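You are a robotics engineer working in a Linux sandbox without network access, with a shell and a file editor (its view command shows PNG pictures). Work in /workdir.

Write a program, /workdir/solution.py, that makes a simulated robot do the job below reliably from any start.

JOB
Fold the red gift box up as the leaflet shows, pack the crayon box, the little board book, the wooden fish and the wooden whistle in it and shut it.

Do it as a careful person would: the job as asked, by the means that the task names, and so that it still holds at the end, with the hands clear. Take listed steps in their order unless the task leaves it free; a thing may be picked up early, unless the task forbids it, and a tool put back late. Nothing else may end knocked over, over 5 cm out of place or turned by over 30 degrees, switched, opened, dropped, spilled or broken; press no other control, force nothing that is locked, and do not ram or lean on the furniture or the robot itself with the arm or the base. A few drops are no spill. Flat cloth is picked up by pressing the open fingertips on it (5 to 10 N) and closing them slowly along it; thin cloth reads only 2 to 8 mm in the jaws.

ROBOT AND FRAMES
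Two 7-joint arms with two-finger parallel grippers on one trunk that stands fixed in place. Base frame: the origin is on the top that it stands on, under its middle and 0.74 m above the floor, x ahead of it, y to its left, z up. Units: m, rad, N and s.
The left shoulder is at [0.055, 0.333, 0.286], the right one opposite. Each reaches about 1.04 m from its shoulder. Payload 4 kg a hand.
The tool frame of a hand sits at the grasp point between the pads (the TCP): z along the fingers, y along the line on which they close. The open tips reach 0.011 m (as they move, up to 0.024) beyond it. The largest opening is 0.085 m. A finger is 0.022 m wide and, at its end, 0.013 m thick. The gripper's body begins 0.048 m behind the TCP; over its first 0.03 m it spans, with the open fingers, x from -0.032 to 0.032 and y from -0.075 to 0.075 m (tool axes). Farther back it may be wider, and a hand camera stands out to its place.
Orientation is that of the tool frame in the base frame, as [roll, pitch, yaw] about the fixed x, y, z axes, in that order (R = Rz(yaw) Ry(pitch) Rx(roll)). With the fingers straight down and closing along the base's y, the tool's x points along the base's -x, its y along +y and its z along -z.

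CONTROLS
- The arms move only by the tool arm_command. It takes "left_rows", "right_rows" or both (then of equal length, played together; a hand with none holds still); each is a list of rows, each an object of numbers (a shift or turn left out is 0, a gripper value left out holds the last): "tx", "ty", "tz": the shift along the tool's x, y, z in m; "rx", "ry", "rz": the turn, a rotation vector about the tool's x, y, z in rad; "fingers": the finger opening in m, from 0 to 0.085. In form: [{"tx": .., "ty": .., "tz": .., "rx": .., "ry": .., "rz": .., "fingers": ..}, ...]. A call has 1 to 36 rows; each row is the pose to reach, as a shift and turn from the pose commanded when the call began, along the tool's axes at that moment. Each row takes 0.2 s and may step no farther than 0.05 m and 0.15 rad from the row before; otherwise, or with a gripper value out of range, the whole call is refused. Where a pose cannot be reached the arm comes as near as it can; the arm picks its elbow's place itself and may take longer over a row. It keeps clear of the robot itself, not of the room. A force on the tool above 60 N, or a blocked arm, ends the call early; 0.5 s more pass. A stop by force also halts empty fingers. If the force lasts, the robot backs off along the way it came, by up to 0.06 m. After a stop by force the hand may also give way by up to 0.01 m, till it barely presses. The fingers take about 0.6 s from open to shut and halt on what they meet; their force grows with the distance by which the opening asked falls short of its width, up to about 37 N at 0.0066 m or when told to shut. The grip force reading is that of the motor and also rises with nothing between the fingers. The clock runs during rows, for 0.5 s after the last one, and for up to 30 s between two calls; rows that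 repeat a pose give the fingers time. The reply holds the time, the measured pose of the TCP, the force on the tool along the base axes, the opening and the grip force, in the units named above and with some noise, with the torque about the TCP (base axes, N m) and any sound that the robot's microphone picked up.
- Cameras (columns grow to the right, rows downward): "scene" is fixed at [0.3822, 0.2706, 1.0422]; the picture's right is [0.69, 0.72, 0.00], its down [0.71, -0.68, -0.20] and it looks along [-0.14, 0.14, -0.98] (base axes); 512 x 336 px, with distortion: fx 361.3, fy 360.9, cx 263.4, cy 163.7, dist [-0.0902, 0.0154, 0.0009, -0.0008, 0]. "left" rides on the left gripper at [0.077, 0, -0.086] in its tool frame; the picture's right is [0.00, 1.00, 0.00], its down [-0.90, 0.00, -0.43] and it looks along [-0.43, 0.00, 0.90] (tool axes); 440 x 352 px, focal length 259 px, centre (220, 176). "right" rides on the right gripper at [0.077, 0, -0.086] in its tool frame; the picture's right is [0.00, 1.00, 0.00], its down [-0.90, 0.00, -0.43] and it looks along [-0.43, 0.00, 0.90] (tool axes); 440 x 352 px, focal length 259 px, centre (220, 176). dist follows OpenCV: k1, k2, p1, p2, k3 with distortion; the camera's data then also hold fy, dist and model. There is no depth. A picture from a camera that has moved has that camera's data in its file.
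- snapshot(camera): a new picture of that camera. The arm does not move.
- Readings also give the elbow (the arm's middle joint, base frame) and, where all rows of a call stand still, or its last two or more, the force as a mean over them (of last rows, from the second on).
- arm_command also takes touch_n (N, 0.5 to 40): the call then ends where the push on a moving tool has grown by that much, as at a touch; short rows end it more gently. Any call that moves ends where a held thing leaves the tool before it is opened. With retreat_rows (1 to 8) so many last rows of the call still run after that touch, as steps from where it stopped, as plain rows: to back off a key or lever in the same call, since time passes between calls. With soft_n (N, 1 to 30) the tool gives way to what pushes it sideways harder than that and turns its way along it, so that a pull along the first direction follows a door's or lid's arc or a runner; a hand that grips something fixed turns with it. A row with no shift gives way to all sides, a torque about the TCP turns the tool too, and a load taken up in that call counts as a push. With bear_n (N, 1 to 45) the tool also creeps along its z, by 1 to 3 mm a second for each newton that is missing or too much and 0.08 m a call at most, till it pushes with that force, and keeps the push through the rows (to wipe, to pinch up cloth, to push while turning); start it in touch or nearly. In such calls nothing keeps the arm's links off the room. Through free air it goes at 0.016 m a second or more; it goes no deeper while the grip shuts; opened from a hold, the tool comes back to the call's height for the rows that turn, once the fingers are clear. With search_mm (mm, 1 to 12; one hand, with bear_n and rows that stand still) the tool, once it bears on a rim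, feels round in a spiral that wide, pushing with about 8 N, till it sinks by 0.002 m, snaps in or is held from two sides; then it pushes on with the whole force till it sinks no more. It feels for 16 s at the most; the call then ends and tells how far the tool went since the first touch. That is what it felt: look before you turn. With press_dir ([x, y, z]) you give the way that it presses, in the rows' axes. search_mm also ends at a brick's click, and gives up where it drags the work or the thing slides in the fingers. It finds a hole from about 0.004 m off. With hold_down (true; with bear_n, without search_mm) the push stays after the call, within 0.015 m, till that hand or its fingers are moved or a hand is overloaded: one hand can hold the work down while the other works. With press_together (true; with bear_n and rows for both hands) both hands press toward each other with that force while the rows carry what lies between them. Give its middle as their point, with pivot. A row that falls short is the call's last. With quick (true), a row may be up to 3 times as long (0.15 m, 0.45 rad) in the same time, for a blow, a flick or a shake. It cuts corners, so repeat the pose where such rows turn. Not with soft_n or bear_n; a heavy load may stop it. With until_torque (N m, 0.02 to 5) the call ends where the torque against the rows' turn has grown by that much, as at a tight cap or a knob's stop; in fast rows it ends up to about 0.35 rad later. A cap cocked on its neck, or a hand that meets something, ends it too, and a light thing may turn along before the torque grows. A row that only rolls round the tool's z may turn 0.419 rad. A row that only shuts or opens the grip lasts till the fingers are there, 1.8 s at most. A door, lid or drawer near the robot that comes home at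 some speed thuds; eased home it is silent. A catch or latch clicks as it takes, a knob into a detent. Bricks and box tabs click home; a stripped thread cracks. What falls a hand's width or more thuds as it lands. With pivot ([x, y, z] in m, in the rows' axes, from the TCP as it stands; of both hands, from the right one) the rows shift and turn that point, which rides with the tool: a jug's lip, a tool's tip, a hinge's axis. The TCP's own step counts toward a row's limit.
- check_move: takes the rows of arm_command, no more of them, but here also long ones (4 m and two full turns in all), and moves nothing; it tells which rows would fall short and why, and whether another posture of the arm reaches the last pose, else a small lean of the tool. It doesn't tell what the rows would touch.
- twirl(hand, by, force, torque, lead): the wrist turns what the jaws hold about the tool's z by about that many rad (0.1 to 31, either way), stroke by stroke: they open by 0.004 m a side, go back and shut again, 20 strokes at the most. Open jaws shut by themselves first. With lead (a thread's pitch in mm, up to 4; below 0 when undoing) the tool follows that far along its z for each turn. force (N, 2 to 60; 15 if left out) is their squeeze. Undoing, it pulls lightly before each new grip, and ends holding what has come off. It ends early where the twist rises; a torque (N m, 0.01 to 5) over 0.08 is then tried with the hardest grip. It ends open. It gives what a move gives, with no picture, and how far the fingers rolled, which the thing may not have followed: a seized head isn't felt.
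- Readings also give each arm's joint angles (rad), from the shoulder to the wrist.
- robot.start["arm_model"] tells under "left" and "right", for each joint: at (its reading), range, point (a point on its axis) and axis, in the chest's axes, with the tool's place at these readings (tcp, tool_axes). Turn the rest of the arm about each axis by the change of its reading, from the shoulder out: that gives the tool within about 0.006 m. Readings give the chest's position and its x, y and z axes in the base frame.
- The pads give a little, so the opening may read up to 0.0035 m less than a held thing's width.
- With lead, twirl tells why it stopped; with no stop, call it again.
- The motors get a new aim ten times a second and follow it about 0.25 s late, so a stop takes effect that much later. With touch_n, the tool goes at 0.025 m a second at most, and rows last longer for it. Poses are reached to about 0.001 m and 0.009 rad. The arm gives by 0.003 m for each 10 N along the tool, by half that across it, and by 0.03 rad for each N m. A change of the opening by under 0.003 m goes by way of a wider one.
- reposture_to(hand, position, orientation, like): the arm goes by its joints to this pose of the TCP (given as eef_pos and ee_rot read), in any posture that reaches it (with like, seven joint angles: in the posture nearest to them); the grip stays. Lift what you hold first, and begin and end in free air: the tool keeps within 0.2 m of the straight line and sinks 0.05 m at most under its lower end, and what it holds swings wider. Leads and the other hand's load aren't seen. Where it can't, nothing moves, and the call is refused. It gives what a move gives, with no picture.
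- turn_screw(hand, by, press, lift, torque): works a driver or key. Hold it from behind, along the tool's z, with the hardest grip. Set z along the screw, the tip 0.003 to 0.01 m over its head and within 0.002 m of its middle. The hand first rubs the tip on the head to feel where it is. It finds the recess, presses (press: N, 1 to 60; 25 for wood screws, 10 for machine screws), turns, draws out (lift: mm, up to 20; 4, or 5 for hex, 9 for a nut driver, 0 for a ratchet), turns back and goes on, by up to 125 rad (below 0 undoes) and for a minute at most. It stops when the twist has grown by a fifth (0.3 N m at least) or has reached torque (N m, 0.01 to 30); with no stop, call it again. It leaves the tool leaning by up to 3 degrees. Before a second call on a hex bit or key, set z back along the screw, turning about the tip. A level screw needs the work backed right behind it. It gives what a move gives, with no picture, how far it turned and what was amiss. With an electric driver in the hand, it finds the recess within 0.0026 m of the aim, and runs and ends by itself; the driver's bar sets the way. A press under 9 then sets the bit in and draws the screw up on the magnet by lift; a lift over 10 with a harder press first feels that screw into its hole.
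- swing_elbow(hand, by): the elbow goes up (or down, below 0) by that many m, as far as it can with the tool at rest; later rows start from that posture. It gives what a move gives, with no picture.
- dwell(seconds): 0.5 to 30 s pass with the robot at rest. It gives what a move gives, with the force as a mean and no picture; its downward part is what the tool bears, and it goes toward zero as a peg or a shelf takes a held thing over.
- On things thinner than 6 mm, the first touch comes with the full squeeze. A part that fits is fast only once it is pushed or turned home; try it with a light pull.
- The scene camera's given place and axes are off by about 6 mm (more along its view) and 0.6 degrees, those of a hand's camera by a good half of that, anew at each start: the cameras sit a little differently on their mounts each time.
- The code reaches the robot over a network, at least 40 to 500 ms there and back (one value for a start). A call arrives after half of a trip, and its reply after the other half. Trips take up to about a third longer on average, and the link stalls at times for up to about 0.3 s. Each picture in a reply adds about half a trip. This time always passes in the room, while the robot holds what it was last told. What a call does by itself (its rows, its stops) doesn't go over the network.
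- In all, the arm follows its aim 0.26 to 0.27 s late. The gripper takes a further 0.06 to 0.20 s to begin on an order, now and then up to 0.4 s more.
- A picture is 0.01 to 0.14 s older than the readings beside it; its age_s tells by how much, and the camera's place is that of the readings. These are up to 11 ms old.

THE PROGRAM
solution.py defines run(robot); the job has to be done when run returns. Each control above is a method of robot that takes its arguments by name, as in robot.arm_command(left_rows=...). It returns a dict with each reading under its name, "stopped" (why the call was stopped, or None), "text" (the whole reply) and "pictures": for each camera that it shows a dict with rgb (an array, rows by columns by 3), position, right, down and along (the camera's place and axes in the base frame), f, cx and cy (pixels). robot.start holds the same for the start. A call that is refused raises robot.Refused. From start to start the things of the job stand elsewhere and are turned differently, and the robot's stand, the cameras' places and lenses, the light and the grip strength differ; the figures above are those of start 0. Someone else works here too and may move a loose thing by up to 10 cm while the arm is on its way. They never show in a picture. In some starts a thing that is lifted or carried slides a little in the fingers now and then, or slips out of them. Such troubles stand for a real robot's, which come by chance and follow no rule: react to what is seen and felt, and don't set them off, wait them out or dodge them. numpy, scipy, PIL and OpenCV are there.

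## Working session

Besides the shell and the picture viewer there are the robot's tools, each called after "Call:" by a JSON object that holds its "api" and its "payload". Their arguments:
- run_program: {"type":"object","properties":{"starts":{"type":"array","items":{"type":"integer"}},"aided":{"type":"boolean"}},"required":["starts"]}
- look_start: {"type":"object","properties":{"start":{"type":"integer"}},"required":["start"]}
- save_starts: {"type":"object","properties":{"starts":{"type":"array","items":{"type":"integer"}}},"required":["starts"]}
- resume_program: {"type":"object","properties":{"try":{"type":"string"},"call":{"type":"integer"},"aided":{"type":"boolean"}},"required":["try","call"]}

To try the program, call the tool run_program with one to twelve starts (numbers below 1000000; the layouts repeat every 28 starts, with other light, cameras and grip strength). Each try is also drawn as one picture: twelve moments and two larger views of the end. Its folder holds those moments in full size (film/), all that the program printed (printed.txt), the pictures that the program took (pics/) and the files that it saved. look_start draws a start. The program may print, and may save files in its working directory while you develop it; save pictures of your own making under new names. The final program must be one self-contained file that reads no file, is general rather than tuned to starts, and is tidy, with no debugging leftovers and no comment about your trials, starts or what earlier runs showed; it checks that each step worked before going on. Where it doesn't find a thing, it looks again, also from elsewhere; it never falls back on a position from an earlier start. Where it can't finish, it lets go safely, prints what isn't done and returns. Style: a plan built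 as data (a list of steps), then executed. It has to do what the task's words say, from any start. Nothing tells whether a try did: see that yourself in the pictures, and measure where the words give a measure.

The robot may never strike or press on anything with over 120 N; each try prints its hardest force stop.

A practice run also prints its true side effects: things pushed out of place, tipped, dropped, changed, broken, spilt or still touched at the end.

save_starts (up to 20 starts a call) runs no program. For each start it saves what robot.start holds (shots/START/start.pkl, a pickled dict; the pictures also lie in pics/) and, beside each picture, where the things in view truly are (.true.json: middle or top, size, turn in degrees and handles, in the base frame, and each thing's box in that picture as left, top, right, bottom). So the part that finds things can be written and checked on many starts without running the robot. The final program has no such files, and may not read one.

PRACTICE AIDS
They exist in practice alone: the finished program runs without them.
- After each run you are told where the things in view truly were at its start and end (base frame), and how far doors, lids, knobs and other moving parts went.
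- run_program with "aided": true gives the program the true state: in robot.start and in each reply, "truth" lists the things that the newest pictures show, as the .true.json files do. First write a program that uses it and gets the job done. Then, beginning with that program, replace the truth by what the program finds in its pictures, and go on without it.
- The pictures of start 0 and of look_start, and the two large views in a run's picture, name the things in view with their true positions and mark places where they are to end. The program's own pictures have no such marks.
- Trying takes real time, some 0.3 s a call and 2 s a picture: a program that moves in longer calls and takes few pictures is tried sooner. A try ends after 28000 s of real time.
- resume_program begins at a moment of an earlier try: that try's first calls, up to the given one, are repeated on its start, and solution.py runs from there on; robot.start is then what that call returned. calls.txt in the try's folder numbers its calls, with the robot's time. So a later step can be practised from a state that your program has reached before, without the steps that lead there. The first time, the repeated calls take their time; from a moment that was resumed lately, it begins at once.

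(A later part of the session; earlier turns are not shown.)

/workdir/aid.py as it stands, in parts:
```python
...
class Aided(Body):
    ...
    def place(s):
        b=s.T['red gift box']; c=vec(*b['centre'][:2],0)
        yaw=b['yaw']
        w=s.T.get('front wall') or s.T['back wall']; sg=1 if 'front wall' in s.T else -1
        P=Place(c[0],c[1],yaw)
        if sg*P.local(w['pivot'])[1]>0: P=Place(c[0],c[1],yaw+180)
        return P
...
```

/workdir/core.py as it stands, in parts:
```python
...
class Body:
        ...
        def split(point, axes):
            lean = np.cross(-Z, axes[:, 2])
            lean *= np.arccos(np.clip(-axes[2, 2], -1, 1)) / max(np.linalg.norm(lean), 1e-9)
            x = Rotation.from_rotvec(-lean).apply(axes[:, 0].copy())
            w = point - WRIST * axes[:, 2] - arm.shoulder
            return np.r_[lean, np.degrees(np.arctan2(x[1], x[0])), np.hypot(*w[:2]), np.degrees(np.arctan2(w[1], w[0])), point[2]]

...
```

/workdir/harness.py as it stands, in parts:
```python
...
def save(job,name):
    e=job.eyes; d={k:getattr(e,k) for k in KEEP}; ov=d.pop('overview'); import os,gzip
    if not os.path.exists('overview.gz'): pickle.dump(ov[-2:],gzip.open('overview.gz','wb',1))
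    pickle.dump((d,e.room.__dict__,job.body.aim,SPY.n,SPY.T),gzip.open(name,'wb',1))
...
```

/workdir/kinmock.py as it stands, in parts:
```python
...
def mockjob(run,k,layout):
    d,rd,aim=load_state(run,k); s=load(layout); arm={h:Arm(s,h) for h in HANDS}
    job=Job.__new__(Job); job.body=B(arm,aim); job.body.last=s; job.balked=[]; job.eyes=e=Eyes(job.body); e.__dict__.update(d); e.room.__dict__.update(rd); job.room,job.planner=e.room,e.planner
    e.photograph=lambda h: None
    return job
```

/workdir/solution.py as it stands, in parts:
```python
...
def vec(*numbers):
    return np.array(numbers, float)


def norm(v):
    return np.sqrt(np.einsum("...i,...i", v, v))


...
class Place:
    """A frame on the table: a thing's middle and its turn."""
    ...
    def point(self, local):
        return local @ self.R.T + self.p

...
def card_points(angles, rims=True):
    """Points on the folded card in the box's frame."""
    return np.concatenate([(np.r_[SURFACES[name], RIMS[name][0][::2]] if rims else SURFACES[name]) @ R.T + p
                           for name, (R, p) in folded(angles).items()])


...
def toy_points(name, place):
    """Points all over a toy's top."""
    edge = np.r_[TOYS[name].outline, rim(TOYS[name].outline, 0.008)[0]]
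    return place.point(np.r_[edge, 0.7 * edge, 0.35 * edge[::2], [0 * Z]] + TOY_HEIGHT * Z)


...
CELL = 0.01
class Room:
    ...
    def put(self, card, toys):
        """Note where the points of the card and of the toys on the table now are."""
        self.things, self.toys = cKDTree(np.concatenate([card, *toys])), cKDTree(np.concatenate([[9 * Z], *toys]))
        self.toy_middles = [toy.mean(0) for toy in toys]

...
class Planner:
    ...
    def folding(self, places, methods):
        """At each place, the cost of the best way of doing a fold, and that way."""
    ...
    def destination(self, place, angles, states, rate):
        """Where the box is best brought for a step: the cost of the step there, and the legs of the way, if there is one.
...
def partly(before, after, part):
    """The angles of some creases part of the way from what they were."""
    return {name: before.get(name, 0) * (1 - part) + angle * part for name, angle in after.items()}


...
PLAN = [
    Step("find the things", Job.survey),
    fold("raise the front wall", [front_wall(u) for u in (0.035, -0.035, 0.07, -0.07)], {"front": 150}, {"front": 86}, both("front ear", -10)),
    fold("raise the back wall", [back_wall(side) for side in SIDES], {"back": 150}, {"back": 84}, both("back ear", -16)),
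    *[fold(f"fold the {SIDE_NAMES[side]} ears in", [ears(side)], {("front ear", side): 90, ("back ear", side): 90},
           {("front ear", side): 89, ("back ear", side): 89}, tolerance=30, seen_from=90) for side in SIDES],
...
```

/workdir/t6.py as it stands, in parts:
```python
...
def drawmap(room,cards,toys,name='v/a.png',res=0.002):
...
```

```bash
cd /workdir && cp solution_087.py solution.py; r=$(ls -d runs/*_start222 | tail -1); grep -vE 'fit q' $r/log.txt | cut -c1-200; python - "$r" <<'E'
from kinmock import *
import sys
run=sys.argv[1].split('/')[1]
job=mockjob(run,1,26); e=job.eyes
drawmap(e.room,[e.place.point(card_points(e.angles)),Place(0.39,-0.286,160).point(card_points(e.angles))],[toy_points(*t) for t in e.toys.items()])
E
```

```text
[0] STEP 0 find the things
[24]   spot_toy crayon box [ 0.2245 -0.0746 84.    ] err -66.9 192.6 yaw -59 scores [0.32 0.4 ] 
[24]   spot_toy board book [ 0.2255 -0.0806  6.    ] err 3.6 1.3 yaw 1 scores [0.58 0.62] 
[24]   spot_toy wooden fish [  0.2905  -0.3096 -18.    ] err -4.2 1.4 yaw 1 scores [0.68 0.68] 
[24]   spot_toy wooden whistle [ 0.3245 -0.0136 45.    ] err -2.8 -0.6 yaw 0 scores [0.61 0.68] 
[36]   survey [ 0.1607  0.1351 27.746 ] err(u,v,yaw) -1.0 0.7 -0.3 sides [(-1, 0.634), (179, 0.066), (-91, 0.38)] (8s)
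[36] END 0 True cpu 8 pics 14 t 84
[36] STEP 1 raise the front wall
[36]   destination 2.05 right 5 -> [ 0.1607  0.2351 27.746 ] 
[43]    STOP stopped in row 11 (right hand): the held thing left the tool; the commanded pose is now the measured one
[52]   look [ 0.122  0.217 29.108] err(u,v,yaw) -0.2 0.3 0.1 |  | T  
[52]   destination 2.01 right 2 -> [ 0.1467  0.2422 29.1075] 
[65]   look [ 0.143  0.24  31.228] err(u,v,yaw) -0.8 0.2 0.2 |  | T  
[65]   destination 2.09 right 2 -> [ 0.1432  0.2648 31.2283] 
[73]    STOP stopped in row 2 (right hand): the held thing left the tool; the commanded pose is now the measured one
[81]   look [ 0.139  0.265 32.21 ] err(u,v,yaw) -0.6 -0.2 0.2 |  | T  
[81]   destination 2.00 right 2 -> [ 0.1636  0.2395 32.2105] 
[97]   look [ 0.17   0.238 32.321] err(u,v,yaw) -0.4 0.8 0.3 |  | T  
[97]   bring_box [ 0.1702  0.2384 32.3206] right cost 2.05 lying 0.10 
[100]   check_box q=1.00 d=[ 1.1 -0.6] 0.1 err(u,v,yaw) -0.4 0.8 0.3 
[110]   wait 25 rfe=-18 fw=143 lfe=-18 
[113]    STOP stopped in row 3 (left hand): the held thing left the tool; the commanded pose is now the measured one
[118]   look [ 0.17   0.238 32.346] err(u,v,yaw) -0.4 -0.4 0.3 |  | T rfe=-7 fw=85 lfe=-7 
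[118] END 1 True cpu 6 pics 25 t 349
[118]   destination 100.00  
```

View /workdir/v/a.png

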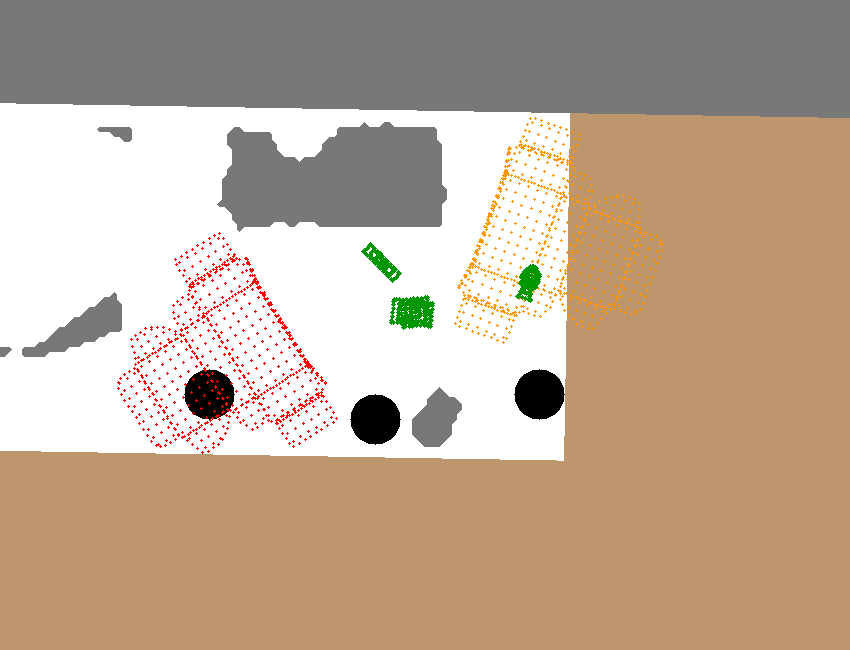

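```bash
cd /workdir && cmp solution.py solution_087.py && cmp solution.py runs/087_start197/solution.py && echo "solution.py is the tested file"; cat > t42.py <<'E'
from kinmock import *
job=mockjob('088_start222',1,26); e=job.eyes; step=PLAN[2]; before=dict(e.angles)
states=[{**before,**partly(before,step.furthest,p)} for p in (0,.1,.3,.6,1)]
rate=lambda P: job.planner.folding(P,step.methods)
def cost():
    e.room.put(e.place.point(card_points(e.angles)),[]); return job.planner.destination(e.place,e.angles,states,rate)[0]
print('as mapped',cost())
others=(e.room.apart==0)&(norm(e.room.points-vec(0.026,-0.121,0))>0.09); e.room.apart=CELL*ndimage.distance_transform_edt(~others)
print('without the crayon patch',cost())
E
timeout 100 python t42.py; python - <<'E'
from PIL import Image,ImageDraw
S=[197,198,199,200,203,204,206,210,214]
m=Image.new('RGB',(3*610,3*400))
for i,s in enumerate(S):
    im=Image.open(f'/workdir/runs/087_start{s}/film.png').convert('RGB').crop((15,600,625,1000)); ImageDraw.Draw(im).text((4,4),str(s),fill='white'); m.paste(im,(610*(i%3),400*(i//3)))
m.save('/workdir/v/ends.png')
m=Image.new('RGB',(5*312,9*200))
for i,s in enumerate(S):
    im=Image.open(f'/workdir/runs/087_start{s}/film.png').convert('RGB')
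    for j,k in enumerate((7,8,9,10,11)): m.paste(im.crop((320*(k%4),200*(k//4),320*(k%4)+312,200*(k//4)+200)),(312*j,200*i))
    ImageDraw.Draw(m).text((4,200*i+16),str(s),fill='yellow')
m.save('/workdir/v/late.png')
E
```

```text
solution.py is the tested file
as mapped 100.0
without the crayon patch 2.648007494587214
```

View /workdir/v/late.png

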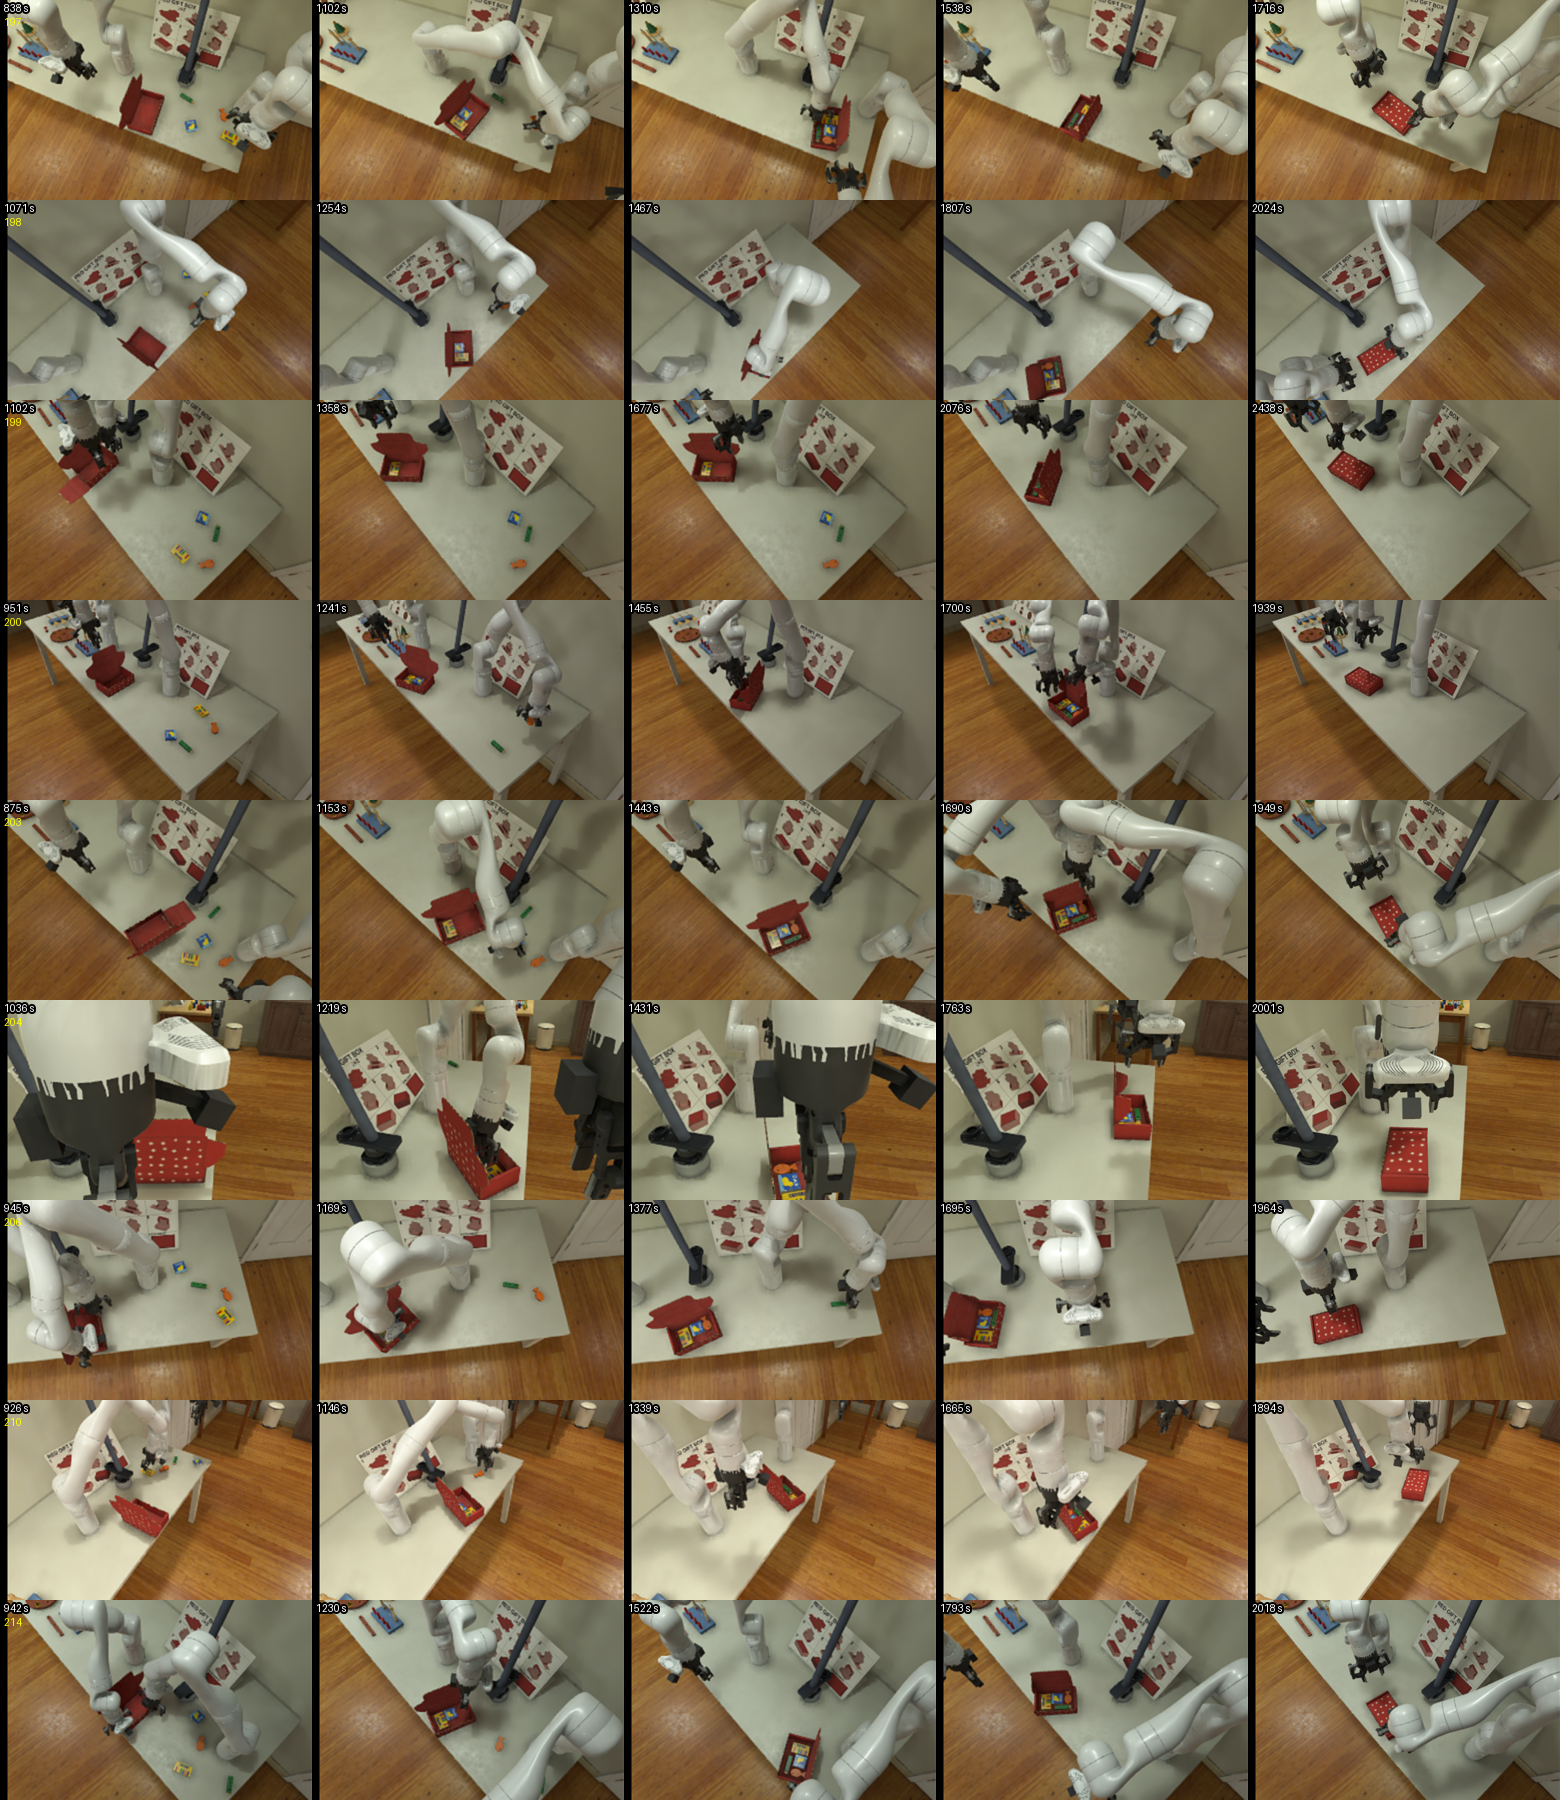

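View /workdir/runs/087_start199/film.png

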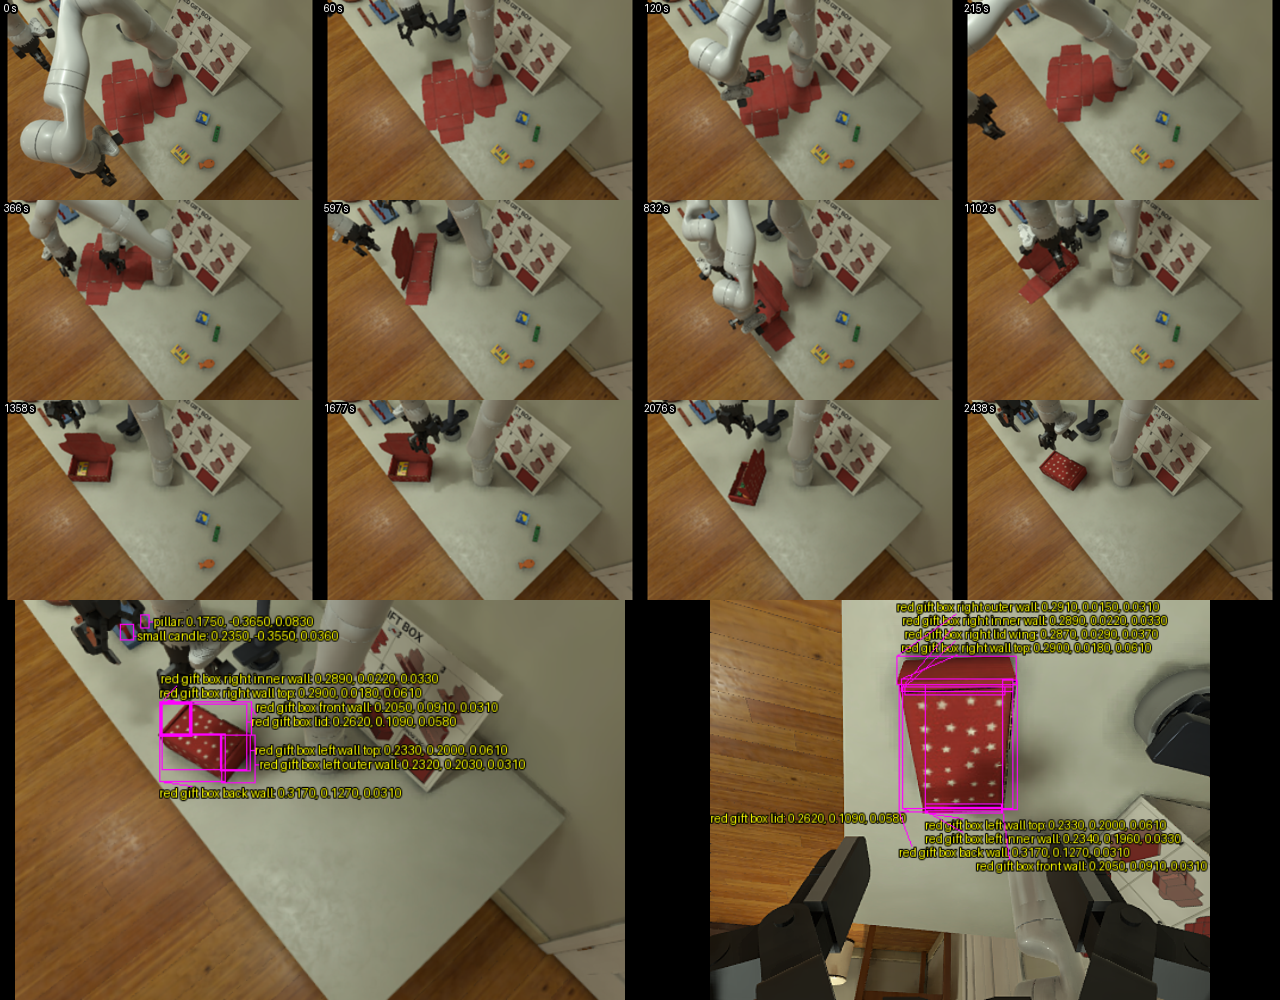

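```bash
cd /workdir && cmp solution.py solution_087.py && echo identical; wc -l solution.py; python3 -m py_compile solution.py && echo compiles; grep -nE "open\(|pickle|np\.load|imread|imwrite|truth" solution.py | head
```

```text
identical
2146 solution.py
compiles
```

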